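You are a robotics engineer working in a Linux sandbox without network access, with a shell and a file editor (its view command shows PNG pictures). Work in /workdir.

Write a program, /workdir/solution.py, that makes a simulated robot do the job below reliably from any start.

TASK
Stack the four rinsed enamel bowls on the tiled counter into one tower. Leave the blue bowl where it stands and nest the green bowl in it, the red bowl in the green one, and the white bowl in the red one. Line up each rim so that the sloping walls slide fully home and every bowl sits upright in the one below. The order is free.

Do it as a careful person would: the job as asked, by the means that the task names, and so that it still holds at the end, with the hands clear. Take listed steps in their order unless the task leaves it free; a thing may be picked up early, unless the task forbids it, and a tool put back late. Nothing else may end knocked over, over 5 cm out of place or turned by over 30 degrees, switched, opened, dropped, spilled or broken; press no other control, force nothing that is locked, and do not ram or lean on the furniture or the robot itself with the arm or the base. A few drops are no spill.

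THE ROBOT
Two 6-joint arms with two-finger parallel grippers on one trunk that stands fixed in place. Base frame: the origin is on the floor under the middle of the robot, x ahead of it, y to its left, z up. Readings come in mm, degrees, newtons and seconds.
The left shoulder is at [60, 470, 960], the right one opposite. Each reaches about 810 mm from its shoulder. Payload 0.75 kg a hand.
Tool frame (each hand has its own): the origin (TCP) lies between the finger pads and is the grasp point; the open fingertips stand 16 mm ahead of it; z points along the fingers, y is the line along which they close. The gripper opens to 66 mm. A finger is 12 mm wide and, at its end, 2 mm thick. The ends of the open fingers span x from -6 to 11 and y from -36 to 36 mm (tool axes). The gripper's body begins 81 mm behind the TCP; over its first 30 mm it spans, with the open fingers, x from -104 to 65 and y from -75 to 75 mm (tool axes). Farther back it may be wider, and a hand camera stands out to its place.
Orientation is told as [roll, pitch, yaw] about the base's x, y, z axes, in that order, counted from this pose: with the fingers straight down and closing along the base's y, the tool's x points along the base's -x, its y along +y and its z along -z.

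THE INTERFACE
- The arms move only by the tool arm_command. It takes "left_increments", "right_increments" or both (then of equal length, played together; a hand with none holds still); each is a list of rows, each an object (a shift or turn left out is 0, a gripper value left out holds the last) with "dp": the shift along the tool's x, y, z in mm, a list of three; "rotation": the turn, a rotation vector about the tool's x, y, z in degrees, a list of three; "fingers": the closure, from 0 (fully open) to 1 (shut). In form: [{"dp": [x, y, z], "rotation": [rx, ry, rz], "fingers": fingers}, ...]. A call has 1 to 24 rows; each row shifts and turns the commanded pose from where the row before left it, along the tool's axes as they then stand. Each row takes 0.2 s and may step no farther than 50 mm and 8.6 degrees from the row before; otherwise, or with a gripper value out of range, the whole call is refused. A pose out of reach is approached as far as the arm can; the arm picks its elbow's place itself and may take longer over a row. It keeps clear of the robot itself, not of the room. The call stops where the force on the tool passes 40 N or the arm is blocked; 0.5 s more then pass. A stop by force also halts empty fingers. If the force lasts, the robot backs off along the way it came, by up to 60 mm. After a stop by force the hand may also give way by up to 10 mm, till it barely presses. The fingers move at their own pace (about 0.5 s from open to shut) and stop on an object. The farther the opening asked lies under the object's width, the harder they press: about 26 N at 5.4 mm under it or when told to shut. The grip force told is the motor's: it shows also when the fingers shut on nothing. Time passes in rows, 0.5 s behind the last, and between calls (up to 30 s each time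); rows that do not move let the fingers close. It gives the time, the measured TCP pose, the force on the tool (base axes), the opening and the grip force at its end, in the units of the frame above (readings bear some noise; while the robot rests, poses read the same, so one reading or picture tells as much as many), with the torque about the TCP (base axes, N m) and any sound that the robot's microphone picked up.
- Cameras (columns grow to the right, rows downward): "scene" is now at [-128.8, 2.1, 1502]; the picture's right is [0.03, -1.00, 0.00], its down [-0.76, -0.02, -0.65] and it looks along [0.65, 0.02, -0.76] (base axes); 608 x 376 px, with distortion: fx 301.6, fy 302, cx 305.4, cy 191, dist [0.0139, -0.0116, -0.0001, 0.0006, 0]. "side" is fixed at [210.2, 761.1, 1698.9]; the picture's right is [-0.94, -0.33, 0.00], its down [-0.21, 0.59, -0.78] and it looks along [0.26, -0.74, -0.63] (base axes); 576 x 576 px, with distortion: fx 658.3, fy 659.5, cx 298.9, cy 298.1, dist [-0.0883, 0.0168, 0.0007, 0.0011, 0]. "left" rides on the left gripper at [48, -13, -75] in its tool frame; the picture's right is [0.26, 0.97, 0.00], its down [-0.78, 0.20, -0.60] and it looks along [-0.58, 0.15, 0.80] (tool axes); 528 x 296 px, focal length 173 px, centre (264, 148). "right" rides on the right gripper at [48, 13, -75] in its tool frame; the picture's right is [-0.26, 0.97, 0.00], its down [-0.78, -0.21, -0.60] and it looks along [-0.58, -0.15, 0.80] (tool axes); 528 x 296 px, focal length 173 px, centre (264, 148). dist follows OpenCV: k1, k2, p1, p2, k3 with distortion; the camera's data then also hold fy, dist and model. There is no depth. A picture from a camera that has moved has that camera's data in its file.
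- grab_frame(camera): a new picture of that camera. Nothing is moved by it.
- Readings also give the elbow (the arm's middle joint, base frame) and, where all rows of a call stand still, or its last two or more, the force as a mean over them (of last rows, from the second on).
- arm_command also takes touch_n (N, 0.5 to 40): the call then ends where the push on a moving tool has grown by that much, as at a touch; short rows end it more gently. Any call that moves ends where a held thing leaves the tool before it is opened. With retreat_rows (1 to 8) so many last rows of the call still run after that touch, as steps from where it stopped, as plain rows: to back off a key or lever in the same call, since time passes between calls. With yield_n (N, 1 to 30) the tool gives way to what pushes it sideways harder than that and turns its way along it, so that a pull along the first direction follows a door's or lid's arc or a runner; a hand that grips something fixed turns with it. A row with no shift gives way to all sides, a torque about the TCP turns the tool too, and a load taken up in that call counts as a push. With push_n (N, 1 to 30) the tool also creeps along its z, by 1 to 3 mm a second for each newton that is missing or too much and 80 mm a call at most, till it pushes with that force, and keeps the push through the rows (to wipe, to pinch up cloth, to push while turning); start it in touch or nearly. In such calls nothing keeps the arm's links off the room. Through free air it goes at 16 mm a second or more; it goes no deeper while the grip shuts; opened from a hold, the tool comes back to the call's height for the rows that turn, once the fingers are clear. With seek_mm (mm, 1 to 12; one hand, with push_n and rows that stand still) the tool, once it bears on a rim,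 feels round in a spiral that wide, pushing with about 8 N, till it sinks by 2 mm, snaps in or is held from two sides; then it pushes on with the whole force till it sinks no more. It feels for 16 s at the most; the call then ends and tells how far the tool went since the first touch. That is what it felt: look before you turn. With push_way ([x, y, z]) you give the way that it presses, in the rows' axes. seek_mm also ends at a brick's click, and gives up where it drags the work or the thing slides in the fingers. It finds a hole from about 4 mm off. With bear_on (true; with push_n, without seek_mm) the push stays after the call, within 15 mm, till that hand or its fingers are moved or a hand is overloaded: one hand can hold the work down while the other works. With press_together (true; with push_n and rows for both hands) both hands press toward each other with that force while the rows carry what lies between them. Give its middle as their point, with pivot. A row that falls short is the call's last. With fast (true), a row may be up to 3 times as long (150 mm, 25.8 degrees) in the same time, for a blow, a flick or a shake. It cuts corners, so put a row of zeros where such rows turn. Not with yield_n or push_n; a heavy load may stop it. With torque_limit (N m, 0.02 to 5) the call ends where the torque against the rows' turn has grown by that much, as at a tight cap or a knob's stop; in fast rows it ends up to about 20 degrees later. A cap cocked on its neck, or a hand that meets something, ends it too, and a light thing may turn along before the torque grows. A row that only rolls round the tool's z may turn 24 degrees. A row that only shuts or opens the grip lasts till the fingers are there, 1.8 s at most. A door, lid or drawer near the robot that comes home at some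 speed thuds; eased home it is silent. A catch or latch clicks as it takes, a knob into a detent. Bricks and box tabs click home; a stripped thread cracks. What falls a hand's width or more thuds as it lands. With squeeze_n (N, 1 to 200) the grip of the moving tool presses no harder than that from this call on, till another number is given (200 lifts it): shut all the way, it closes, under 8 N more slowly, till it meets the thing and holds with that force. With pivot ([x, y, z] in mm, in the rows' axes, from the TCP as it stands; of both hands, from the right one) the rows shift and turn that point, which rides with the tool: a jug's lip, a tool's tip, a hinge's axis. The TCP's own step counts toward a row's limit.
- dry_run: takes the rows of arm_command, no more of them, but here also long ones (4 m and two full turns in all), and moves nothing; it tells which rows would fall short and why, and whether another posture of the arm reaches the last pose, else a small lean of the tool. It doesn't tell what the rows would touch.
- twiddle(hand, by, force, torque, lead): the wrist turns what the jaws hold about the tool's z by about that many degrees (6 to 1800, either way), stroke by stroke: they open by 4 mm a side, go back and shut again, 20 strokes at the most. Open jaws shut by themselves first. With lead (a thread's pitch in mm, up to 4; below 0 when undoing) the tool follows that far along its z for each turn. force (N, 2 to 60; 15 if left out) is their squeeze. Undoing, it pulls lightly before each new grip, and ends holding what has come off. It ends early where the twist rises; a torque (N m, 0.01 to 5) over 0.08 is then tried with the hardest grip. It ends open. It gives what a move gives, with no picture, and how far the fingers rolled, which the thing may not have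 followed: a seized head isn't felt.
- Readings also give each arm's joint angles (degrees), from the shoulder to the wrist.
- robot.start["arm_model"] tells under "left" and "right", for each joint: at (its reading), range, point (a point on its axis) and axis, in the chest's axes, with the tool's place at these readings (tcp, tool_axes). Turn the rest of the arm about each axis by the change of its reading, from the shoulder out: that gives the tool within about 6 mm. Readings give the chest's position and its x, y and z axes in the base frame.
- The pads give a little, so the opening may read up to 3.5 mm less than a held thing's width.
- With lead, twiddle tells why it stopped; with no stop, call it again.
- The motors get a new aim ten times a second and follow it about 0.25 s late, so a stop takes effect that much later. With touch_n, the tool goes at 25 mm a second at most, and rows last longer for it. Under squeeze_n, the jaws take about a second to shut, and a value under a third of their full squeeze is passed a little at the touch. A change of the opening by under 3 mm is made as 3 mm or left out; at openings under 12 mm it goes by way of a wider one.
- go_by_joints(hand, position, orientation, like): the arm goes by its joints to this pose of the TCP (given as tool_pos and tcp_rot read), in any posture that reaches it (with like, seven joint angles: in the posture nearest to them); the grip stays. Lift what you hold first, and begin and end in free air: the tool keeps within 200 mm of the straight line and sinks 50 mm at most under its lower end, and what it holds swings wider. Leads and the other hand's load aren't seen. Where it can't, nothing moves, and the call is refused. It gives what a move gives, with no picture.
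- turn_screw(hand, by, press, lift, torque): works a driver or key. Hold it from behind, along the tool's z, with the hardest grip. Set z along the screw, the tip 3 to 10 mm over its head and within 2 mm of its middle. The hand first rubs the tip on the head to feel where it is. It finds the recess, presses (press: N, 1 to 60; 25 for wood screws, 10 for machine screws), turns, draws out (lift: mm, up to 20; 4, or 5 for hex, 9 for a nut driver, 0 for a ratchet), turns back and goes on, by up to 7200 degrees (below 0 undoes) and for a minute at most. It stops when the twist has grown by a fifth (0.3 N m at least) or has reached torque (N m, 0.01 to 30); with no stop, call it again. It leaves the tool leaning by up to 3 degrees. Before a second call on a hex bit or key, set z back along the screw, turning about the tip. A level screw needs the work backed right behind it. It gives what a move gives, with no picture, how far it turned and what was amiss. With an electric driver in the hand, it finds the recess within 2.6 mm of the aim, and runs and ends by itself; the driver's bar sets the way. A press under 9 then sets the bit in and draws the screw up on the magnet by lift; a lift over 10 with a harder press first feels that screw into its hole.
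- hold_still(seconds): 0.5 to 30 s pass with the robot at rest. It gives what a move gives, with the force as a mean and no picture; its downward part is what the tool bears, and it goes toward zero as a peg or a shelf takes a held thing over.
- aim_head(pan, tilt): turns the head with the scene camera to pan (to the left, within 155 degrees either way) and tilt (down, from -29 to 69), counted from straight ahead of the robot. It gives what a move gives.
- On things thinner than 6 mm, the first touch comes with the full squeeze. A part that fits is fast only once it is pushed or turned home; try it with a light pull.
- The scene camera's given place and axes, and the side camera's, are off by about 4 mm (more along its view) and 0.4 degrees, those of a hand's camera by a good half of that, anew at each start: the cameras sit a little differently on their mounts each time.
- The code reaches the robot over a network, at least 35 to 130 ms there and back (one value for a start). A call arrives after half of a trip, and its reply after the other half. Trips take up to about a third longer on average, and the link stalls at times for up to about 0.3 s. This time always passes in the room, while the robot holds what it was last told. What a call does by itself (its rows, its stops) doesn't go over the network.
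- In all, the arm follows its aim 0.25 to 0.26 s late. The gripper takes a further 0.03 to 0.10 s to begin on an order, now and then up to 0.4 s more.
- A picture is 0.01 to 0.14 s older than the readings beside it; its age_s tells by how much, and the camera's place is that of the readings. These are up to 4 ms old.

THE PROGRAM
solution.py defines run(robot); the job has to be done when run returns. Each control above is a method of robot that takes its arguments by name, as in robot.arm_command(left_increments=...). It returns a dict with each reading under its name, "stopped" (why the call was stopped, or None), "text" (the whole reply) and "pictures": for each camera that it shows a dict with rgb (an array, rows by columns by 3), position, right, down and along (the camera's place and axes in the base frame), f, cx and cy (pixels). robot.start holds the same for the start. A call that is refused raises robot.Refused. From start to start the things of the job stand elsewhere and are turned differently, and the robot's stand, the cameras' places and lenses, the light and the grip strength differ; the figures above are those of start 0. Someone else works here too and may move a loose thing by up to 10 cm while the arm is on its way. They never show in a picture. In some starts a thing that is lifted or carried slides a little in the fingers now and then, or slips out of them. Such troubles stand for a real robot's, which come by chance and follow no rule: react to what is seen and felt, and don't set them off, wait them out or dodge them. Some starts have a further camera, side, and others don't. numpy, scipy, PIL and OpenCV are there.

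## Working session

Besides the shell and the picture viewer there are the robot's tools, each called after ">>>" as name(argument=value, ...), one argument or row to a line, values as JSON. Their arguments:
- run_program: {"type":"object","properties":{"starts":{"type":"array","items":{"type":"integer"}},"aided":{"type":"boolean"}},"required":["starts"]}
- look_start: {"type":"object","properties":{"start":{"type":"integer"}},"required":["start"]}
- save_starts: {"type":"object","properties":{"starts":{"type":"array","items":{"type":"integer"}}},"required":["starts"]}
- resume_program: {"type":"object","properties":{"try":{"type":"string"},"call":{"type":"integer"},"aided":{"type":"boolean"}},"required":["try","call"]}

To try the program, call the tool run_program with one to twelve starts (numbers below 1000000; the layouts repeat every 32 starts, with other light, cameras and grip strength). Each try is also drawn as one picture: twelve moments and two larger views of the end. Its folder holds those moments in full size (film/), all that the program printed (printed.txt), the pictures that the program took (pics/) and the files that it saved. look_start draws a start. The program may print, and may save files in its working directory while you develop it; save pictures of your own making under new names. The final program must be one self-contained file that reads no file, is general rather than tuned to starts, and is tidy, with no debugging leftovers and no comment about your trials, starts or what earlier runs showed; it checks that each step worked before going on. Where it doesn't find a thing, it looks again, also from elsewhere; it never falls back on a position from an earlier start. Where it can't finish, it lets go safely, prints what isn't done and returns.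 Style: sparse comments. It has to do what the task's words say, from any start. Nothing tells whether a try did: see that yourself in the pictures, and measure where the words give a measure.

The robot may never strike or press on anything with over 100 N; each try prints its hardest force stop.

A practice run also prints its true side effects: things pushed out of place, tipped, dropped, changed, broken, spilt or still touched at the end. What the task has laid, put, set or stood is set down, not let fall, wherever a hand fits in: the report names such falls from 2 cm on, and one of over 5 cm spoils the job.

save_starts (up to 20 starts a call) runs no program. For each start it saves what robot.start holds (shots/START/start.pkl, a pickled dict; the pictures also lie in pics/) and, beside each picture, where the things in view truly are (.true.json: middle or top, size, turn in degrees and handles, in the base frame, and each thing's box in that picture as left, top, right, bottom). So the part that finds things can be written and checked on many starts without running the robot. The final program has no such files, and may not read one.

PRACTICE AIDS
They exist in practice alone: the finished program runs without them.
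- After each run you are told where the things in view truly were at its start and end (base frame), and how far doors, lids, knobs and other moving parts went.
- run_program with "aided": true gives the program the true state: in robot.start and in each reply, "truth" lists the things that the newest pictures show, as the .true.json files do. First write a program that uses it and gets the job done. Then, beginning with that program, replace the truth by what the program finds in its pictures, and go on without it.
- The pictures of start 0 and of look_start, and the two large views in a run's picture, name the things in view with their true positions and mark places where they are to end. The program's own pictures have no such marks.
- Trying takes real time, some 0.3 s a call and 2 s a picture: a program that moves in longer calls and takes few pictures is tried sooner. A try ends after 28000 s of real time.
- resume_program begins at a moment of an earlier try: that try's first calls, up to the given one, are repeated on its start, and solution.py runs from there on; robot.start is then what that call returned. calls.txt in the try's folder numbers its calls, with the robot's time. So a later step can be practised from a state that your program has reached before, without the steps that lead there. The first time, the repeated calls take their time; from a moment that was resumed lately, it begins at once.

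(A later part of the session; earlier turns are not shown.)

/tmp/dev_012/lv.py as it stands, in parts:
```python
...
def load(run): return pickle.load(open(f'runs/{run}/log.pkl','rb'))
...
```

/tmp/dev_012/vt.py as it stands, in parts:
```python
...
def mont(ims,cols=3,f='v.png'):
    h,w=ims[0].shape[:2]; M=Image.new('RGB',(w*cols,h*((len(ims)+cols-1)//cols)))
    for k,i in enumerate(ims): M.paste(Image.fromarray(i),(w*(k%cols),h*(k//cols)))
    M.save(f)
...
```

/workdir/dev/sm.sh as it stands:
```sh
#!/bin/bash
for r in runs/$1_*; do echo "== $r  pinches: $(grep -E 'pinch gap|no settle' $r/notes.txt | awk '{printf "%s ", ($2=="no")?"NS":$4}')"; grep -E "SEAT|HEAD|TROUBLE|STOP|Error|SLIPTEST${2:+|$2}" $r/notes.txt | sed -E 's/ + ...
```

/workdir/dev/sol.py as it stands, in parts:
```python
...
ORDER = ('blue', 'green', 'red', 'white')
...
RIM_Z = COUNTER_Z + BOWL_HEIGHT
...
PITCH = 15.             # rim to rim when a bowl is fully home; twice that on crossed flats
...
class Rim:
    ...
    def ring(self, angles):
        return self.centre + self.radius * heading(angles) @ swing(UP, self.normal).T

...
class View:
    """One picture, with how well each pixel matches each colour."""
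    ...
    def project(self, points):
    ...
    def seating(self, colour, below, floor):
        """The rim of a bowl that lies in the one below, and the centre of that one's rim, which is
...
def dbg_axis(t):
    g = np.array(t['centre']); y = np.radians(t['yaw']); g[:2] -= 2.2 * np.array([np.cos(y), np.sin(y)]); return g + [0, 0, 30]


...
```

>>> run_program(
  starts=[7,8,9,10,11,12,15,16,18,19],
  aided=true,
)

```text
start 7: the program ran to its end; ended at 122 s after 95 calls; force stops 0; side effects: none; picture: runs/017_start7/film.png
truly, at the start (base frame, mm): enamel bowl middle [404.0, -203.0, 951.0], turned -78.0 degrees; enamel bowl top [484.0, 16.0, 924.0], turned 19.0 degrees; enamel bowl middle [545.0, 240.0, 951.0], turned 165.0 degrees; enamel bowl top [404.0, -201.0, 924.0], turned -78.0 degrees; enamel bowl middle [510.0, -506.0, 951.0], turned -105.0 degrees; enamel bowl top [547.0, 239.0, 924.0], turned 165.0 degrees; enamel bowl middle [486.0, 17.0, 951.0], turned 19.0 degrees; stove oven dial middle [290.0, 658.0, 833.0], turned to 0.0 degrees (shut 0.0, open 260.0); left hot plate heat dial middle [639.0, -160.0, 959.0], turned to 210.0 degrees (shut 210.0, open 0.0); right hot plate heat dial middle [639.0, -380.0, 959.0], turned to 210.0 degrees (shut 210.0, open 0.0)
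truly, at the end (base frame, mm): enamel bowl middle [494.0, 17.0, 966.0], turned -59.0 degrees; enamel bowl top [493.0, 19.0, 924.0], turned 21.0 degrees; enamel bowl middle [491.0, 21.0, 981.0], turned 141.0 degrees; enamel bowl top [493.0, 19.0, 939.0], turned -59.0 degrees; enamel bowl middle [494.0, 17.0, 996.0], turned -59.0 degrees; enamel bowl top [493.0, 19.0, 954.0], turned 141.0 degrees; pink dish cloth middle [287.0, -734.0, 921.0], its own corners [[183.0, -636.0, 921.0], [187.0, -833.0, 921.0], [386.0, -829.0, 921.0], [381.0, -632.0, 921.0]], 100% lying open; stove oven dial middle [290.0, 658.0, 833.0], turned to 0.0 degrees (shut 0.0, open 260.0); right hot plate heat dial middle [639.0, -380.0, 959.0], turned to 210.0 degrees (shut 210.0, open 0.0)
truly, parts that move: stove oven dial turns from 0 (shut) to 260 (open) degrees: 0 at the start, 0 to 0 on the way, 0 at the end; left hot plate heat dial turns from 210 (shut) to 0 (open) degrees: 210 at the start, 210 to 210 on the way, 210 at the end; right hot plate heat dial turns from 210 (shut) to 0 (open) degrees: 210 at the start, 210 to 210 on the way, 210 at the end; stove front right knob turns from 0 (shut) to 160 (open) degrees: 0 at the start, 0 to 0 on the way, 0 at the end; blender speed dial turns from 0 (shut) to 110 (open) degrees: 0 at the start, 0 to 0 on the way, 0 at the end; dish cabinet right drawer slides from 0 (shut) to 312 (open) mm: 0 at the start, 0 to 0 on the way, 0 at the end; dish cabinet left drawer slides from 0 (shut) to 312 (open) mm: 0 at the start, 0 to 0 on the way, 0 at the end
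All four bowls are nested.

start 8: the program ran to its end; ended at 150 s after 113 calls; force stops 0; side effects: none; picture: runs/017_start8/film.png
truly, at the start (base frame, mm): enamel bowl middle [593.0, -211.0, 951.0], turned -81.0 degrees; enamel bowl top [492.0, 28.0, 924.0], turned 2.0 degrees; enamel bowl middle [559.0, 233.0, 951.0], turned 104.0 degrees; enamel bowl top [593.0, -209.0, 924.0], turned -81.0 degrees; enamel bowl middle [631.0, -451.0, 951.0], turned 100.0 degrees; enamel bowl top [560.0, 231.0, 924.0], turned 104.0 degrees; pink dish cloth middle [387.0, -734.0, 921.0], its own corners [[283.0, -636.0, 921.0], [287.0, -833.0, 921.0], [486.0, -829.0, 921.0], [481.0, -632.0, 921.0]], 100% lying open; stove oven dial middle [390.0, 657.0, 833.0], turned to 0.0 degrees (shut 0.0, open 260.0)
truly, at the end (base frame, mm): enamel bowl middle [506.0, 38.0, 966.0], turned -84.0 degrees; enamel bowl middle [505.0, 42.0, 981.0], turned 116.0 degrees; enamel bowl top [506.0, 40.0, 939.0], turned -84.0 degrees; enamel bowl middle [504.0, 41.0, 996.0], turned 156.0 degrees; enamel bowl top [506.0, 40.0, 954.0], turned 116.0 degrees; pink dish cloth middle [387.0, -734.0, 921.0], its own corners [[283.0, -636.0, 921.0], [287.0, -833.0, 921.0], [486.0, -829.0, 921.0], [481.0, -632.0, 921.0]], 100% lying open; stove oven dial middle [390.0, 657.0, 833.0], turned to 0.0 degrees (shut 0.0, open 260.0); stove front right knob middle [391.0, 814.0, 833.0], turned to 0.0 degrees (shut 0.0, open 160.0)
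truly, parts that move: stove oven dial turns from 0 (shut) to 260 (open) degrees: 0 at the start, 0 to 0 on the way, 0 at the end; stove front right knob turns from 0 (shut) to 160 (open) degrees: 0 at the start, 0 to 0 on the way, 0 at the end; left hot plate heat dial turns from 210 (shut) to 0 (open) degrees: 210 at the start, 210 to 210 on the way, 210 at the end; blender speed dial turns from 0 (shut) to 110 (open) degrees: 0 at the start, 0 to 0 on the way, 0 at the end; dish cabinet left drawer slides from 0 (shut) to 312 (open) mm: 0 at the start, 0 to 0 on the way, 0 at the end; right hot plate heat dial turns from 210 (shut) to 0 (open) degrees: 210 at the start, 210 to 210 on the way, 210 at the end; dish cabinet right drawer slides from 0 (shut) to 312 (open) mm: 0 at the start, 0 to 0 on the way, 0 at the end
All four bowls are nested.

start 9: the program ran to its end; ended at 293 s after 230 calls; force stops 0; side effects: none; picture: runs/017_start9/film.png
truly, at the start (base frame, mm): enamel bowl middle [454.0, -244.0, 951.0], turned 52.0 degrees; enamel bowl top [560.0, -40.0, 924.0], turned -80.0 degrees; enamel bowl middle [461.0, 225.0, 951.0], turned 59.0 degrees; enamel bowl top [453.0, -246.0, 924.0], turned 52.0 degrees; enamel bowl middle [512.0, -478.0, 951.0], turned -25.0 degrees; enamel bowl top [460.0, 223.0, 924.0], turned 59.0 degrees; enamel bowl middle [560.0, -42.0, 951.0], turned -80.0 degrees; stove oven dial middle [340.0, 657.0, 833.0], turned to 0.0 degrees (shut 0.0, open 260.0); left hot plate heat dial middle [689.0, -160.0, 959.0], turned to 210.0 degrees (shut 210.0, open 0.0)
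truly, at the end (base frame, mm): enamel bowl middle [573.0, -25.0, 966.0], turned 86.0 degrees; enamel bowl top [572.0, -27.0, 924.0], turned -74.0 degrees; enamel bowl middle [575.0, -27.0, 981.0], turned 6.0 degrees; enamel bowl top [572.0, -27.0, 939.0], turned 86.0 degrees; enamel bowl middle [573.0, -25.0, 996.0], turned 86.0 degrees; enamel bowl top [572.0, -27.0, 954.0], turned 6.0 degrees; pink dish cloth middle [337.0, -734.0, 921.0], its own corners [[233.0, -636.0, 921.0], [237.0, -833.0, 921.0], [436.0, -829.0, 921.0], [431.0, -632.0, 921.0]], 100% lying open; stove oven dial middle [340.0, 657.0, 833.0], turned to 0.0 degrees (shut 0.0, open 260.0); stove front right knob middle [341.0, 814.0, 833.0], turned to 0.0 degrees (shut 0.0, open 160.0)
truly, parts that move: stove oven dial turns from 0 (shut) to 260 (open) degrees: 0 at the start, 0 to 0 on the way, 0 at the end; left hot plate heat dial turns from 210 (shut) to 0 (open) degrees: 210 at the start, 210 to 210 on the way, 210 at the end; stove front right knob turns from 0 (shut) to 160 (open) degrees: 0 at the start, 0 to 0 on the way, 0 at the end; right hot plate heat dial turns from 210 (shut) to 0 (open) degrees: 210 at the start, 210 to 210 on the way, 210 at the end; blender speed dial turns from 0 (shut) to 110 (open) degrees: 0 at the start, 0 to 0 on the way, 0 at the end; dish cabinet right drawer slides from 0 (shut) to 312 (open) mm: 0 at the start, 0 to 0 on the way, 0 at the end; dish cabinet left drawer slides from 0 (shut) to 312 (open) mm: 0 at the start, 0 to 0 on the way, 0 at the end
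All four bowls are nested.

start 10: the program ran to its end; ended at 125 s after 105 calls; force stops 0; side effects: none; picture: runs/017_start10/film.png
truly, at the start (base frame, mm): enamel bowl middle [512.0, -227.0, 951.0], turned -12.0 degrees; enamel bowl top [463.0, -6.0, 924.0], turned -148.0 degrees; enamel bowl middle [504.0, 229.0, 951.0], turned -121.0 degrees; enamel bowl top [510.0, -226.0, 924.0], turned -12.0 degrees; enamel bowl middle [515.0, -443.0, 951.0], turned -138.0 degrees; enamel bowl top [505.0, 231.0, 924.0], turned -121.0 degrees; enamel bowl middle [461.0, -7.0, 951.0], turned -148.0 degrees; stove oven dial middle [290.0, 657.0, 833.0], turned to 0.0 degrees (shut 0.0, open 260.0); left hot plate heat dial middle [639.0, -160.0, 959.0], turned to 210.0 degrees (shut 210.0, open 0.0); right hot plate heat dial middle [638.0, -380.0, 959.0], turned to 210.0 degrees (shut 210.0, open 0.0)
truly, at the end (base frame, mm): enamel bowl middle [483.0, -10.0, 966.0], turned 14.0 degrees; enamel bowl top [481.0, -10.0, 924.0], turned -146.0 degrees; enamel bowl middle [479.0, -11.0, 981.0], turned -146.0 degrees; enamel bowl top [481.0, -10.0, 939.0], turned 14.0 degrees; enamel bowl middle [482.0, -12.0, 996.0], turned -66.0 degrees; enamel bowl top [481.0, -10.0, 954.0], turned -146.0 degrees; pink dish cloth middle [287.0, -734.0, 921.0], its own corners [[183.0, -636.0, 921.0], [187.0, -833.0, 921.0], [386.0, -829.0, 921.0], [381.0, -632.0, 921.0]], 100% lying open; stove oven dial middle [290.0, 657.0, 833.0], turned to 0.0 degrees (shut 0.0, open 260.0); right hot plate heat dial middle [638.0, -380.0, 959.0], turned to 210.0 degrees (shut 210.0, open 0.0)
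truly, parts that move: stove oven dial turns from 0 (shut) to 260 (open) degrees: 0 at the start, 0 to 0 on the way, 0 at the end; left hot plate heat dial turns from 210 (shut) to 0 (open) degrees: 210 at the start, 210 to 210 on the way, 210 at the end; right hot plate heat dial turns from 210 (shut) to 0 (open) degrees: 210 at the start, 210 to 210 on the way, 210 at the end; stove front right knob turns from 0 (shut) to 160 (open) degrees: 0 at the start, 0 to 0 on the way, 0 at the end; blender speed dial turns from 0 (shut) to 110 (open) degrees: 0 at the start, 0 to 0 on the way, 0 at the end; dish cabinet right drawer slides from 0 (shut) to 312 (open) mm: 0 at the start, 0 to 0 on the way, 0 at the end; dish cabinet left drawer slides from 0 (shut) to 312 (open) mm: 0 at the start, 0 to 0 on the way, 0 at the end
All four bowls are nested.

start 11: the program ran to its end; ended at 181 s after 137 calls; force stops 0; side effects: none; picture: runs/017_start11/film.png
truly, at the start (base frame, mm): enamel bowl middle [625.0, -197.0, 951.0], turned 164.0 degrees; enamel bowl top [495.0, 16.0, 924.0], turned -18.0 degrees; enamel bowl middle [556.0, 228.0, 951.0], turned 68.0 degrees; enamel bowl top [627.0, -197.0, 924.0], turned 164.0 degrees; enamel bowl middle [618.0, -405.0, 951.0], turned -106.0 degrees; enamel bowl top [555.0, 226.0, 924.0], turned 68.0 degrees; pink dish cloth middle [387.0, -734.0, 921.0], its own corners [[283.0, -636.0, 921.0], [287.0, -833.0, 921.0], [486.0, -829.0, 921.0], [481.0, -632.0, 921.0]], 100% lying open; enamel bowl middle [497.0, 15.0, 951.0], turned -18.0 degrees
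truly, at the end (base frame, mm): enamel bowl middle [505.0, 33.0, 966.0], turned 175.0 degrees; enamel bowl top [507.0, 32.0, 924.0], turned -25.0 degrees; enamel bowl middle [509.0, 33.0, 981.0], turned 15.0 degrees; enamel bowl top [507.0, 32.0, 939.0], turned 175.0 degrees; enamel bowl middle [508.0, 30.0, 996.0], turned -65.0 degrees; enamel bowl top [507.0, 32.0, 954.0], turned 15.0 degrees; pink dish cloth middle [387.0, -734.0, 921.0], its own corners [[283.0, -636.0, 921.0], [287.0, -833.0, 921.0], [486.0, -829.0, 921.0], [481.0, -632.0, 921.0]], 100% lying open; stove oven dial middle [390.0, 657.0, 833.0], turned to 0.0 degrees (shut 0.0, open 260.0); stove front right knob middle [391.0, 814.0, 833.0], turned to 0.0 degrees (shut 0.0, open 160.0)
truly, parts that move: stove oven dial turns from 0 (shut) to 260 (open) degrees: 0 at the start, 0 to 0 on the way, 0 at the end; stove front right knob turns from 0 (shut) to 160 (open) degrees: 0 at the start, 0 to 0 on the way, 0 at the end; left hot plate heat dial turns from 210 (shut) to 0 (open) degrees: 210 at the start, 210 to 210 on the way, 210 at the end; blender speed dial turns from 0 (shut) to 110 (open) degrees: 0 at the start, 0 to 0 on the way, 0 at the end; right hot plate heat dial turns from 210 (shut) to 0 (open) degrees: 210 at the start, 210 to 210 on the way, 210 at the end; dish cabinet right drawer slides from 0 (shut) to 312 (open) mm: 0 at the start, 0 to 0 on the way, 0 at the end; dish cabinet left drawer slides from 0 (shut) to 312 (open) mm: 0 at the start, 0 to 0 on the way, 0 at the end
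All four bowls are nested.

start 12: the program ran to its end; ended at 131 s after 108 calls; force stops 0; side effects: none; picture: runs/017_start12/film.png
truly, at the start (base frame, mm): enamel bowl middle [569.0, -189.0, 951.0], turned -85.0 degrees; enamel bowl top [560.0, 7.0, 924.0], turned -126.0 degrees; enamel bowl middle [620.0, 299.0, 951.0], turned -2.0 degrees; enamel bowl top [569.0, -187.0, 924.0], turned -85.0 degrees; enamel bowl middle [605.0, -444.0, 951.0], turned -41.0 degrees; enamel bowl top [618.0, 299.0, 924.0], turned -2.0 degrees; enamel bowl middle [559.0, 5.0, 951.0], turned -126.0 degrees
truly, at the end (base frame, mm): enamel bowl middle [566.0, 12.0, 966.0], turned -49.0 degrees; enamel bowl top [565.0, 14.0, 924.0], turned -129.0 degrees; enamel bowl middle [566.0, 12.0, 981.0], turned -49.0 degrees; enamel bowl top [565.0, 14.0, 939.0], turned -49.0 degrees; enamel bowl middle [567.0, 15.0, 996.0], turned 31.0 degrees; enamel bowl top [565.0, 14.0, 954.0], turned -49.0 degrees; pink dish cloth middle [437.0, -734.0, 921.0], its own corners [[333.0, -636.0, 921.0], [337.0, -833.0, 921.0], [536.0, -829.0, 921.0], [531.0, -632.0, 921.0]], 100% lying open; stove oven dial middle [440.0, 657.0, 833.0], turned to 0.0 degrees (shut 0.0, open 260.0); stove front right knob middle [441.0, 814.0, 833.0], turned to 0.0 degrees (shut 0.0, open 160.0)
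truly, parts that move: stove oven dial turns from 0 (shut) to 260 (open) degrees: 0 at the start, 0 to 0 on the way, 0 at the end; stove front right knob turns from 0 (shut) to 160 (open) degrees: 0 at the start, 0 to 0 on the way, 0 at the end; left hot plate heat dial turns from 210 (shut) to 0 (open) degrees: 210 at the start, 210 to 210 on the way, 210 at the end; blender speed dial turns from 0 (shut) to 110 (open) degrees: 0 at the start, 0 to 0 on the way, 0 at the end; right hot plate heat dial turns from 210 (shut) to 0 (open) degrees: 210 at the start, 210 to 210 on the way, 210 at the end; dish cabinet right drawer slides from 0 (shut) to 312 (open) mm: 0 at the start, 0 to 0 on the way, 0 at the end; dish cabinet left drawer slides from 0 (shut) to 312 (open) mm: 0 at the start, 0 to 0 on the way, 0 at the end
All four bowls are nested.

start 15: the program ran to its end; ended at 206 s after 164 calls; force stops 0; side effects: none; picture: runs/017_start15/film.png
truly, at the start (base frame, mm): enamel bowl middle [438.0, -226.0, 951.0], turned 100.0 degrees; enamel bowl top [529.0, 51.0, 924.0], turned 74.0 degrees; enamel bowl middle [423.0, 326.0, 951.0], turned -112.0 degrees; enamel bowl top [438.0, -228.0, 924.0], turned 100.0 degrees; enamel bowl middle [439.0, -449.0, 951.0], turned 170.0 degrees; enamel bowl top [424.0, 328.0, 924.0], turned -112.0 degrees; enamel bowl middle [530.0, 53.0, 951.0], turned 74.0 degrees; left hot plate heat dial middle [639.0, -160.0, 959.0], turned to 210.0 degrees (shut 210.0, open 0.0); blender speed dial middle [662.0, 150.0, 975.0], turned to 0.0 degrees (shut 0.0, open 110.0); right hot plate heat dial middle [639.0, -380.0, 959.0], turned to 210.0 degrees (shut 210.0, open 0.0)
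truly, at the end (base frame, mm): enamel bowl middle [533.0, 61.0, 966.0], turned 154.0 degrees; enamel bowl top [535.0, 60.0, 924.0], turned 74.0 degrees; enamel bowl middle [534.0, 58.0, 981.0], turned -126.0 degrees; enamel bowl top [535.0, 60.0, 939.0], turned 154.0 degrees; enamel bowl middle [535.0, 57.0, 996.0], turned -86.0 degrees; enamel bowl top [535.0, 60.0, 954.0], turned -126.0 degrees; pink dish cloth middle [287.0, -734.0, 921.0], its own corners [[183.0, -636.0, 921.0], [187.0, -833.0, 921.0], [386.0, -829.0, 921.0], [381.0, -632.0, 921.0]], 100% lying open; stove oven dial middle [290.0, 658.0, 833.0], turned to 0.0 degrees (shut 0.0, open 260.0); stove front right knob middle [290.0, 814.0, 833.0], turned to 0.0 degrees (shut 0.0, open 160.0); right hot plate heat dial middle [639.0, -380.0, 959.0], turned to 210.0 degrees (shut 210.0, open 0.0)
truly, parts that move: left hot plate heat dial turns from 210 (shut) to 0 (open) degrees: 210 at the start, 210 to 210 on the way, 210 at the end; blender speed dial turns from 0 (shut) to 110 (open) degrees: 0 at the start, 0 to 0 on the way, 0 at the end; right hot plate heat dial turns from 210 (shut) to 0 (open) degrees: 210 at the start, 210 to 210 on the way, 210 at the end; stove oven dial turns from 0 (shut) to 260 (open) degrees: 0 at the start, 0 to 0 on the way, 0 at the end; stove front right knob turns from 0 (shut) to 160 (open) degrees: 0 at the start, 0 to 0 on the way, 0 at the end; dish cabinet right drawer slides from 0 (shut) to 312 (open) mm: 0 at the start, 0 to 0 on the way, 0 at the end; dish cabinet left drawer slides from 0 (shut) to 312 (open) mm: 0 at the start, 0 to 0 on the way, 0 at the end
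All four bowls are nested.

start 16: the program ran to its end; ended at 218 s after 164 calls; force stops 0; side effects: none; picture: runs/017_start16/film.png
truly, at the start (base frame, mm): enamel bowl middle [584.0, -212.0, 951.0], turned 170.0 degrees; enamel bowl top [542.0, -10.0, 924.0], turned 61.0 degrees; enamel bowl middle [457.0, 321.0, 951.0], turned -20.0 degrees; enamel bowl top [586.0, -212.0, 924.0], turned 170.0 degrees; enamel bowl middle [486.0, -433.0, 951.0], turned 160.0 degrees; enamel bowl top [455.0, 322.0, 924.0], turned -20.0 degrees; pink dish cloth middle [337.0, -734.0, 921.0], its own corners [[233.0, -636.0, 921.0], [237.0, -833.0, 921.0], [436.0, -829.0, 921.0], [431.0, -632.0, 921.0]], 100% lying open; stove oven dial middle [340.0, 657.0, 833.0], turned to 0.0 degrees (shut 0.0, open 260.0)
truly, at the end (base frame, mm): enamel bowl middle [549.0, -6.0, 966.0], turned 171.0 degrees; enamel bowl top [551.0, -7.0, 924.0], turned 51.0 degrees; enamel bowl middle [552.0, -9.0, 981.0], turned -69.0 degrees; enamel bowl top [551.0, -7.0, 939.0], turned 171.0 degrees; enamel bowl middle [549.0, -8.0, 996.0], turned -149.0 degrees; enamel bowl top [551.0, -7.0, 954.0], turned -69.0 degrees; pink dish cloth middle [337.0, -734.0, 921.0], its own corners [[233.0, -636.0, 921.0], [237.0, -833.0, 921.0], [436.0, -829.0, 921.0], [431.0, -632.0, 921.0]], 100% lying open; stove oven dial middle [340.0, 657.0, 833.0], turned to 0.0 degrees (shut 0.0, open 260.0)
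truly, parts that move: stove oven dial turns from 0 (shut) to 260 (open) degrees: 0 at the start, 0 to 0 on the way, 0 at the end; stove front right knob turns from 0 (shut) to 160 (open) degrees: 0 at the start, 0 to 0 on the way, 0 at the end; left hot plate heat dial turns from 210 (shut) to 0 (open) degrees: 210 at the start, 210 to 210 on the way, 210 at the end; blender speed dial turns from 0 (shut) to 110 (open) degrees: 0 at the start, 0 to 0 on the way, 0 at the end; right hot plate heat dial turns from 210 (shut) to 0 (open) degrees: 210 at the start, 210 to 210 on the way, 210 at the end; dish cabinet right drawer slides from 0 (shut) to 312 (open) mm: 0 at the start, 0 to 0 on the way, 0 at the end; dish cabinet left drawer slides from 0 (shut) to 312 (open) mm: 0 at the start, 0 to 0 on the way, 0 at the end
Setback: the green bowl slid in the fingers.
Setback: stopped in row 3 (left hand): the held thing left the tool; the commanded pose is now the measured one.
All four bowls are nested.

start 18: the program ran to its end; ended at 211 s after 176 calls; force stops 0; side effects: none; picture: runs/017_start18/film.png
truly, at the start (base frame, mm): enamel bowl middle [504.0, -209.0, 951.0], turned -25.0 degrees; enamel bowl top [571.0, 49.0, 924.0], turned -73.0 degrees; enamel bowl middle [564.0, 262.0, 951.0], turned -155.0 degrees; enamel bowl top [502.0, -208.0, 924.0], turned -25.0 degrees; enamel bowl middle [646.0, -466.0, 951.0], turned -87.0 degrees; enamel bowl top [566.0, 263.0, 924.0], turned -155.0 degrees; enamel bowl middle [572.0, 47.0, 951.0], turned -73.0 degrees
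truly, at the end (base frame, mm): enamel bowl middle [573.0, 49.0, 966.0], turned -5.0 degrees; enamel bowl middle [568.0, 49.0, 981.0], turned -165.0 degrees; enamel bowl top [571.0, 49.0, 939.0], turned -5.0 degrees; enamel bowl middle [572.0, 48.0, 996.0], turned -45.0 degrees; enamel bowl top [571.0, 49.0, 954.0], turned -165.0 degrees; pink dish cloth middle [387.0, -734.0, 921.0], its own corners [[283.0, -636.0, 921.0], [287.0, -833.0, 921.0], [486.0, -829.0, 921.0], [481.0, -632.0, 921.0]], 100% lying open; stove oven dial middle [390.0, 657.0, 833.0], turned to 0.0 degrees (shut 0.0, open 260.0)
truly, parts that move: stove oven dial turns from 0 (shut) to 260 (open) degrees: 0 at the start, 0 to 0 on the way, 0 at the end; stove front right knob turns from 0 (shut) to 160 (open) degrees: 0 at the start, 0 to 0 on the way, 0 at the end; right hot plate heat dial turns from 210 (shut) to 0 (open) degrees: 210 at the start, 210 to 210 on the way, 210 at the end; left hot plate heat dial turns from 210 (shut) to 0 (open) degrees: 210 at the start, 210 to 210 on the way, 210 at the end; dish cabinet right drawer slides from 0 (shut) to 312 (open) mm: 0 at the start, 0 to 0 on the way, 0 at the end; blender speed dial turns from 0 (shut) to 110 (open) degrees: 0 at the start, 0 to 0 on the way, 0 at the end; dish cabinet left drawer slides from 0 (shut) to 312 (open) mm: 0 at the start, 0 to 0 on the way, 0 at the end
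All four bowls are nested.

start 19: the program ran to its end; ended at 192 s after 159 calls; force stops 0; side effects: none; picture: runs/017_start19/film.png
truly, at the start (base frame, mm): enamel bowl middle [598.0, -203.0, 951.0], turned 170.0 degrees; enamel bowl top [609.0, -14.0, 924.0], turned -12.0 degrees; enamel bowl middle [589.0, 273.0, 951.0], turned -45.0 degrees; enamel bowl top [600.0, -203.0, 924.0], turned 170.0 degrees; enamel bowl middle [534.0, -502.0, 951.0], turned -154.0 degrees; enamel bowl top [587.0, 275.0, 924.0], turned -45.0 degrees; pink dish cloth middle [387.0, -734.0, 921.0], its own corners [[283.0, -636.0, 921.0], [287.0, -833.0, 921.0], [486.0, -829.0, 921.0], [481.0, -632.0, 921.0]], 100% lying open; stove oven dial middle [390.0, 658.0, 833.0], turned to 0.0 degrees (shut 0.0, open 260.0)
truly, at the end (base frame, mm): enamel bowl middle [605.0, -15.0, 966.0], turned -133.0 degrees; enamel bowl top [606.0, -13.0, 924.0], turned -13.0 degrees; enamel bowl middle [608.0, -15.0, 981.0], turned -53.0 degrees; enamel bowl top [606.0, -13.0, 939.0], turned -133.0 degrees; enamel bowl middle [606.0, -16.0, 997.0], turned -93.0 degrees; enamel bowl top [606.0, -13.0, 954.0], turned -53.0 degrees; pink dish cloth middle [387.0, -734.0, 921.0], its own corners [[283.0, -636.0, 921.0], [287.0, -833.0, 921.0], [486.0, -829.0, 921.0], [481.0, -632.0, 921.0]], 100% lying open; stove oven dial middle [390.0, 658.0, 833.0], turned to 0.0 degrees (shut 0.0, open 260.0); stove front right knob middle [390.0, 814.0, 833.0], turned to 0.0 degrees (shut 0.0, open 160.0)
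truly, parts that move: stove oven dial turns from 0 (shut) to 260 (open) degrees: 0 at the start, 0 to 0 on the way, 0 at the end; stove front right knob turns from 0 (shut) to 160 (open) degrees: 0 at the start, 0 to 0 on the way, 0 at the end; left hot plate heat dial turns from 210 (shut) to 0 (open) degrees: 210 at the start, 210 to 210 on the way, 210 at the end; blender speed dial turns from 0 (shut) to 110 (open) degrees: 0 at the start, 0 to 0 on the way, 0 at the end; right hot plate heat dial turns from 210 (shut) to 0 (open) degrees: 210 at the start, 210 to 210 on the way, 210 at the end; dish cabinet right drawer slides from 0 (shut) to 312 (open) mm: 0 at the start, 0 to 0 on the way, 0 at the end; dish cabinet left drawer slides from 0 (shut) to 312 (open) mm: 0 at the start, 0 to 0 on the way, 0 at the end
All four bowls are nested.
```

```bash
cd /workdir; dev/sm.sh 017 | sed -E 's/give \[[^]]*\]//; s/TRUE (\([^)]*\) )*(\([^)]*\))$/\2/' | cut -c1-140
```

```text
== runs/017_start10  pinches: 3.1 3.1 7.1 3.1 
 35.0 SEAT green az 97 [1.2 0.9 4. ] tilt 0.8 [0.8 -0.3]   (469,-8,997 t1 y14)
 43.5 HEAD green 11 rise -1.9 tilt 2.1 (469,-8,996 t0 y14)
 70.0 SEAT red az -103 [5. 0.2 4.6] tilt 0.9 [-0.6 -0.7]   (473,-8,1011 t0 y16)
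 78.7 HEAD red 23 rise -2.5 tilt 0.6 (473,-8,1011 t0 y16)
116.8 SEAT white az 96 [0.6 -3.2 7. ] tilt 0.6 [0.4 -0.4]   (481,-11,1028 t0 y14)
125.1 HEAD white 37 rise 3.0 tilt 1.8 (481,-10,1026 t0 y14)
== runs/017_start11  pinches: 3.8 7.7 3.1 3.1 3.5 
 39.5 SEAT green az 95 [2.8 1.2 1.4] tilt 3.4 [-1.1 -3.2]   (499,18,997 t2 y18)
 46.5 SEAT green az 95 [3.6 3.1 3.2] tilt 1.3 [-1.3 -0. ]   (499,18,999 t2 y18)
 56.1 HEAD green 12 rise 1.2 tilt 4.3 (500,19,998 t3 y18)
 93.3 SEAT red az -105 [1. 1.4 1.5] tilt 1.0 [-0.9 -0.5]   (497,26,1013 t3 y15)
102.5 HEAD red 26 rise -0.8 tilt 3.1 (497,26,1013 t3 y15)
134.2 SEAT white az 95 [5.4 -3.1 -1.9] tilt 3.4 [1.1 -3.2]   (503,26,1026 t0 y16)
141.1 SEAT white az 95 [6.2 -0.9 0.7] tilt 1.6 [1.5 0.7]   (504,27,1029 t4 y17)
150.8 HEAD white 39 rise 6.0 tilt 4.3 (504,27,1029 t4 y16)
150.8 RESEAT right -1 52
171.1 SEAT white az 95 [-1.5 -1.2 6.4] tilt 2.0 [-0.4 -2. ]   (506,29,1028 t4 y16)
180.7 HEAD white 45 rise 3.0 tilt 1.5 (507,32,1026 t0 y15)
== runs/017_start12  pinches: 3.0 5.9 4.0 3.0 
 32.0 SEAT green az 91 [3.1 -0.1 15.1] tilt 4.6 [-2.4 -3.9]   (567,7,1011 t4 y9)
 40.2 SEAT green az 111 [-0.3 1.8 0.6] tilt 0.8 [0.4 -0.7]   (560,11,996 t0 y31)
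 48.8 HEAD green 12 rise -7.5 tilt 3.9 (559,11,996 t0 y31)
 83.8 SEAT red az -89 [4.4 0.5 1.9] tilt 2.2 [-0.5 2.2]   (564,13,1013 t2 y34)
 92.9 HEAD red 26 rise -9.7 tilt 3.3 (564,11,1011 t0 y33)
122.7 SEAT white az 111 [1.4 0.5 0.3] tilt 1.2 [0.3 -1.2]   (565,14,1026 t0 y31)
131.2 HEAD white 38 rise -1.5 tilt 1.5 (565,14,1026 t0 y31)
== runs/017_start15  pinches: 7.8 4.8 3.4 3.1 4.5 5.9 7.8 6.2 6.2 3.4 
 54.1 SEAT green az 95 [3.7 -2.4 19.2] tilt 0.9 [0.8 -0.4]   (533,49,1014 t1 y14)
 62.9 SEAT green az 115 [1.1 -0.1 -0.8] tilt 0.5 [0.1 -0.5]   (532,53,996 t0 y34)
 74.0 HEAD green 18 rise -3.2 tilt 3.0 (532,53,996 t0 y34)
104.0 SEAT red az -86 [1.7 -0.3 3.2] tilt 0.3 [0. 0.3]   (530,55,1011 t0 y31)
112.4 HEAD red 30 rise -5.5 tilt 1.6 (530,55,1011 t0 y31)
189.3 SEAT white az 115 [-0.6 0.2 4.8] tilt 3.7 [-3.6 -0.3]   (535,60,1028 t3 y32)
196.2 SEAT white az 115 [2.2 -2.9 5.8] tilt 1.8 [-1.5 -0.9]   (536,57,1029 t2 y33)
205.4 HEAD white 53 rise -0.4 tilt 0.9 (535,59,1026 t0 y34)
== runs/017_start16  pinches: 5.4 5.3 7.5 3.2 3.4 3.5 3.4 6.2 3.4 
 51.4 TROUBLE the green bowl slid in the fingers
 93.0 SEAT green az 89 [4.4 -1.3 2.5] tilt 1.0 [-0.4 -0.9]   (546,-10,996 t0 y11)
101.9 HEAD green 22 rise -4.0 tilt 2.1 (547,-11,996 t0 y11)
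118.8 STOP [425.9 378.2 1013.1] 0.0 16.1 [4.3, 0.7, 0.7]
118.8 TROUBLE stopped in row 3 (left hand): the held thing left the tool; the commanded pose is now the measured one
155.6 SEAT red az -111 [2.3 -0.9 2.2] tilt 0.7 [0.5 -0.5]   (547,-9,1012 t1 y10)
165.2 HEAD red 38 rise -5.9 tilt 1.0 (547,-9,1012 t1 y10)
207.5 SEAT white az 89 [2.7 -1.8 5.1] tilt 2.4 [-1. -2.2]   (550,-10,1028 t3 y11)
217.4 HEAD white 52 rise 1.2 tilt 1.5 (551,-7,1026 t0 y11)
== runs/017_start18  pinches: 5.1 6.2 5.1 5.6 7.0 3.2 3.2 3.4 3.7 3.2 
101.6 SEAT green az -86 [-0.4 0.8 0.3] tilt 1.8 [-0.7 1.6]   (570,48,996 t0 y35)
111.8 HEAD green 27 rise -2.3 tilt 2.0 (571,48,996 t0 y35)
139.2 SEAT red az -85 [2.2 2.1 3.8] tilt 1.0 [-0.9 -0.4]   (573,52,1013 t1 y34)
148.5 HEAD red 39 rise -4.2 tilt 2.4 (572,50,1011 t0 y33)
203.0 SEAT white az -85 [-2.3 -0.7 1.4] tilt 0.1 [0.1 0. ]   (570,50,1027 t1 y35)
211.3 HEAD white 57 rise 0.6 tilt 0.5 (570,50,1026 t0 y35)
== runs/017_start19  pinches: 7.5 3.3 5.7 3.3 4.2 6.3 7.5 3.3 3.3 
 41.1 SEAT green az 88 [0.9 -4.5 14.7] tilt 3.6 [-3.3 -1.5]   (613,-17,1013 t3 y9)
 49.5 SEAT green az 108 [0.9 -0.3 2.6] tilt 1.5 [1.2 -0.9]   (607,-13,996 t0 y30)
 59.0 HEAD green 14 rise -2.7 tilt 2.4 (608,-13,996 t0 y30)
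142.2 SEAT red az 106 [2.3 0. 1.2] tilt 0.8 [0.8 -0.1]   (608,-14,1012 t1 y27)
151.6 HEAD red 40 rise -4.1 tilt 2.2 (608,-14,1012 t2 y27)
182.4 SEAT white az 106 [1. -1.2 1.3] tilt 2.1 [1.3 -1.6]   (606,-14,1027 t1 y27)
191.6 HEAD white 52 rise -1.3 tilt 1.5 (606,-14,1027 t1 y27)
== runs/017_start7  pinches: 3.0 3.2 3.8 
 34.4 SEAT green az 95 [0.9 0.8 2.7] tilt 0.9 [0. -0.9]   (486,17,996 t0 y17)
 43.6 HEAD green 11 rise -1.6 tilt 1.3 (485,17,996 t0 y17)
 70.5 SEAT red az -105 [1.4 -0.2 2.5] tilt 1.0 [-0.6 -0.9]   (487,19,1012 t1 y15)
 79.9 HEAD red 23 rise -2.9 tilt 0.9 (487,19,1011 t0 y15)
112.0 SEAT white az 95 [3.4 -2.5 5.5] tilt 1.9 [-1.4 -1.3]   (493,17,1028 t2 y19)
121.4 HEAD white 35 rise 2.2 tilt 1.0 (493,19,1026 t0 y21)
== runs/017_start8  pinches: 4.0 7.2 3.2 3.6 
 36.2 SEAT green az 94 [5.2 -0.2 15.7] tilt 5.5 [-1. -5.4]   (495,32,1011 t4 y20)
 45.3 SEAT green az 74 [2.9 -1.8 4. ] tilt 3.0 [-1.9 -2.3]   (495,29,999 t3 y37)
 52.3 SEAT green az 74 [3.2 1.1 1.7] tilt 1.7 [-0.1 -1.7]   (495,31,997 t1 y38)
 62.0 HEAD green 14 rise 1.4 tilt 0.9 (495,32,996 t0 y38)
 98.8 SEAT red az -85 [4.3 3.4 5.8] tilt 1.3 [-1.3 -0.1]   (503,40,1014 t1 y37)
107.6 HEAD red 28 rise -0.4 tilt 0.5 (503,38,1011 t0 y36)
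140.5 SEAT white az 114 [3.5 -0.9 2.5] tilt 2.7 [-0.4 -2.7]   (506,39,1027 t1 y36)
149.9 HEAD white 40 rise 5.3 tilt 2.3 (506,40,1026 t0 y36)
== runs/017_start9  pinches: 7.6 3.2 7.6 3.2 5.0 6.8 8.3 3.2 3.2 7.2 3.2 3.2 
 43.4 SEAT green az 87 [1.1 1.3 7.1] tilt 0.4 [-0.4 -0.1]   (563,-38,999 t0 y8)
 52.0 HEAD green 13 rise -4.1 tilt 2.8 (563,-37,996 t1 y7)
 87.7 SEAT red az -111 [3.2 0.2 6.4] tilt 1.1 [1.1 0.3]   (561,-35,1012 t1 y8)
 96.4 HEAD red 27 rise -7.0 tilt 2.1 (561,-36,1011 t0 y8)
152.2 SEAT white az 89 [2.8 -1.7 8.8] tilt 3.2 [-3. 1.]   (571,-35,1030 t3 y10)
159.0 SEAT white az 89 [4.8 0.2 9.1] tilt 0.4 [0.1 -0.4]   (571,-32,1031 t1 y10)
168.0 HEAD white 46 rise 31.2 tilt 22.5 (570,-44,1028 t2 y9)
168.0 RESEAT left 1 52
187.1 SEAT white az -111 [1.6 3. 34.1] tilt 4.1 [0.8 4. ]   (569,-40,1027 t2 y6)
196.2 SEAT white az -91 [5.9 3.3 40. ] tilt 18.8 [-7.6 16.8]   (579,-49,1040 t17 y33)
205.6 HEAD white 54 rise 10.2 tilt 17.5 (581,-43,1040 t17 y37)
205.6 RESEAT right -1 52
233.1 SEAT white az 109 [0.2 1.6 10.6] tilt 2.8 [-2.8 -0. ]   (574,-33,1043 t3 y29)
242.2 HEAD white 62 rise 31.4 tilt 13.6 (572,-32,1042 t4 y29)
242.2 RESEAT left 1 52
261.1 SEAT white az -92 [2.9 1.1 28.3] tilt 2.0 [-0.2 2. ]   (571,-29,1043 t2 y26)
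270.2 SEAT white az -112 [4.4 1.6 15.6] tilt 4.4 [0.9 4.3]   (571,-28,1026 t0 y5)
276.9 SEAT white az -112 [4.3 -0.8 19.1] tilt 3.2 [-3. -1.1]   (574,-28,1031 t7 y5)
283.7 SEAT white az -112 [-0.9 7.6 20.2] tilt 1.8 [-0.6 1.7]   (573,-27,1027 t1 y6)
293.1 HEAD white 72 rise -0.8 tilt 0.2 (573,-27,1026 t0 y6)
```

```bash
cd /workdir && cat dev/t_zoom.py; echo ------; cat dev/t_seat.py
```

```text
import sys; sys.path.insert(0,'dev')
from lv import *
ims=[]
for a in sys.argv[1:]:
    run,i=a.split(':'); e=load(run)[int(i)]; v,h=view_of(e); r=v.measure(e['colour'],Rim(*e['guess']),25)
    P=v.project(r.ring(np.arange(0,360,4.))); x0=int(P[:,0].mean())-100; y0=max(int(P[:,1].min())-12,0); S=3
    im=cv2.resize(np.array(e['pic']['rgb'])[y0:y0+190,x0:x0+200],None,fx=S,fy=S,interpolation=cv2.INTER_CUBIC)
    f=lambda p:tuple(int(x) for x in (p-[x0,y0]+.5)*S-.5)
    for p in P: cv2.circle(im,f(p),1,(255,0,255),-1)
    for p,m in zip(r.dbg[1],r.dbg[2]): cv2.circle(im,f(p),2,(0,255,0) if abs(m)<0.7 else (255,0,0),-1)
    ims.append(im)
mont(ims,3)
------
import sys,glob; sys.path.insert(0,'dev')
from t_head import *
def guess_colour(v,S):
    c=dbg_axis(S[0])[None]
    return max(ORDER[1:],key=lambda k:v.shares(k,c,15)[0][0])
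ims=[]
for run,i,e,S in cases([p.split('/')[1] for a in sys.argv[1:] for p in sorted(glob.glob(f'runs/{a}*/log.pkl'))]):
    v=View(e['pic']); p=v.project(dbg_axis(S[0])).astype(int)
    col=guess_colour(v,S); fz=RIM_Z+PITCH*(ORDER.index(col)-1)
    spot,sc=v.find(col,np.r_[dbg_axis(S[0])[:2]+[20,-20],fz+PITCH],120,PITCH)
    r=v.seating(col,ORDER[ORDER.index(col)-1],spot-PITCH*UP+[30,-30,0])
    t='%s:%d %s TRUE rise %.0f t%d | sc %.2f'%(run,i,col,dbg_axis(S[0])[2]-fz-PITCH,S[0]['tilt'],sc)
    if r is None: print(t,'NONE'); continue
    top,low=r; low=Rim(low); arcs,m=v.dbg
    d=heading(bearing(low.centre-v.eye))
    print(t,'rise %.1f'%(top.centre[2]-fz-PITCH),'n',np.degrees(top.normal[:2]),'far %.1f'%(top.ring(bearing(d))[2]-fz-PITCH),'n %d rms %.2f'%((abs(m)<1).sum(),m.std()),low.centre[:2]-dbg_axis(S[-1])[:2])
    x0,y0=p[0]-40,p[1]-32
    im=cv2.resize(np.array(e['pic']['rgb'])[y0:y0+72,x0:x0+80],None,fx=4,fy=4,interpolation=cv2.INTER_CUBIC)
    for a in arcs:
        for q in a[1][a[3]]: cv2.circle(im,tuple(int(x) for x in (q-[x0,y0]+.5)*4-.5),1,(0,255,255),-1)
    for q in v.project(top.ring(np.arange(0,360,8.))): cv2.circle(im,tuple(int(x) for x in (q-[x0,y0]+.5)*4-.5),1,(255,0,255),-1)
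    cv2.putText(im,'%s:%d z%d t%d'%(run[9:],i,S[0]['centre'][2],S[0]['tilt']),(2,12),0,0.45,(255,255,255),1); ims.append(im)
mont(ims[:30],6,scale=0.8)
```

```bash
cd /workdir && cat dev/t_head.py | head -30; cat > dev/t_hz.py <<'E'
import sys,glob; sys.path.insert(0,'dev')
from t_head import *
ims=[]
for a in sys.argv[1:]:
    run,i,col=a.split(':'); e=load(run)[int(i)]; v=View(e['pic'])
    C=sorted([t for t in e['truth'] if 'bowl' in t['name'] and 'centre' in t],key=lambda t:-t['centre'][2])
    c=dbg_axis(C[0]); fz=RIM_Z+PITCH*(ORDER.index(col)-1); p=v.project(c).astype(int)
    r=v.seating(col,ORDER[ORDER.index(col)-1],np.r_[c[:2]+[4,0],fz]); S=6
    x0,y0=p[0]-42,p[1]-32
    im=cv2.resize(np.array(e['pic']['rgb'])[y0:y0+76,x0:x0+84],None,fx=S,fy=S,interpolation=cv2.INTER_CUBIC)
    f=lambda q:tuple(int(x) for x in (q-[x0,y0]+.5)*S-.5)
    if r:
        top,low=r; arcs,m=v.dbg
        for a_ in arcs:
            for q,s in zip(a_[1],a_[3]): cv2.circle(im,f(q),2,(0,255,255) if s else (255,128,0),-1)
        for q in v.project(top.ring(np.arange(0,360,5.))): cv2.circle(im,f(q),1,(255,0,255),-1)
        for q in v.project(Rim(low,radius=71).ring(np.arange(0,360,5.))): cv2.circle(im,f(q),1,(0,0,0),-1)
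        t='%s rise %.1f n %s'%(a[4:],top.centre[2]-fz-PITCH,np.degrees(top.normal[:2])); print(t,low-c,(abs(m)<1).sum(),len(m),m.std())
        cv2.putText(im,t,(2,14),0,0.5,(255,255,255),1)
    ims.append(im)
mont(ims,3)
E
python dev/t_hz.py 017_start9:46:white 017_start9:62:white 017_start9:72:white 017_start12:12:green 017_start12:26:red 017_start11:39:white
```

```text
import sys,glob; sys.path.insert(0,'dev')
from lv import *
def cases(runs):
    for run in runs:
        L=load(run); seen=set()
        for i,e in enumerate(L):
            if e['cam']!='scene': continue
            st=e['state']
            if abs(st['left_tool_pos'][1])<480 or abs(st['right_tool_pos'][1])<480: continue
            T=sorted([t for t in e['truth'] if 'bowl' in t['name'] and 'centre' in t],key=lambda t:-t['centre'][2])
            if not T or T[0]['centre'][2]<960: continue
            top=T[0]; S=[t for t in T if flat(np.array(t['centre'])-top['centre'])<50]
            key=(tuple(np.round(np.array(top['centre'])/2)),round(e['pic']['right'][0],1))
            if key in seen: continue
            seen.add(key); yield run,i,e,S
if __name__=='__main__':
    ims=[]
    for run,i,e,S in cases([p.split('/')[1] for a in sys.argv[1:] for p in sorted(glob.glob(f'runs/{a}*/log.pkl'))]):
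        v=View(e['pic']); p=v.project(dbg_axis(S[0])).astype(int)
        im=cv2.resize(np.array(e['pic']['rgb'])[p[1]-35:p[1]+45,p[0]-40:p[0]+40],None,fx=3,fy=3,interpolation=cv2.INTER_CUBIC)
        cv2.putText(im,'%s:%d z%d t%d'%(run[9:],i,S[0]['centre'][2],S[0]['tilt']),(2,12),0,0.45,(255,255,255),1); ims.append(im)
    print(len(ims)); mont(ims[:30],6)
start9:46:white rise 31.2 n [15.7 15.3] [  0.5   4.9 -17. ] 84 94 0.7373524137667093
start9:62:white rise 31.9 n [ 8.6 10.3] [  2.5   5.  -31. ] 73 94 0.8461955266933688
start9:72:white rise -0.8 n [ 0.2 -0.1] [ -0.6   3.7 -15. ] 79 79 0.30696337091827675
start12:12:green rise -7.4 n [-3.7  1. ] [ -3.6   1.7 -15. ] 108 111 0.38690608469824694
start12:26:red rise -9.6 n [-3.1  1. ] [  0.5   1.8 -15. ] 106 110 0.33610057575180524
start11:39:white rise 6.0 n [0.9 4.2] [ 12.9   0.6 -18. ] 103 108 0.3855260056317987
```

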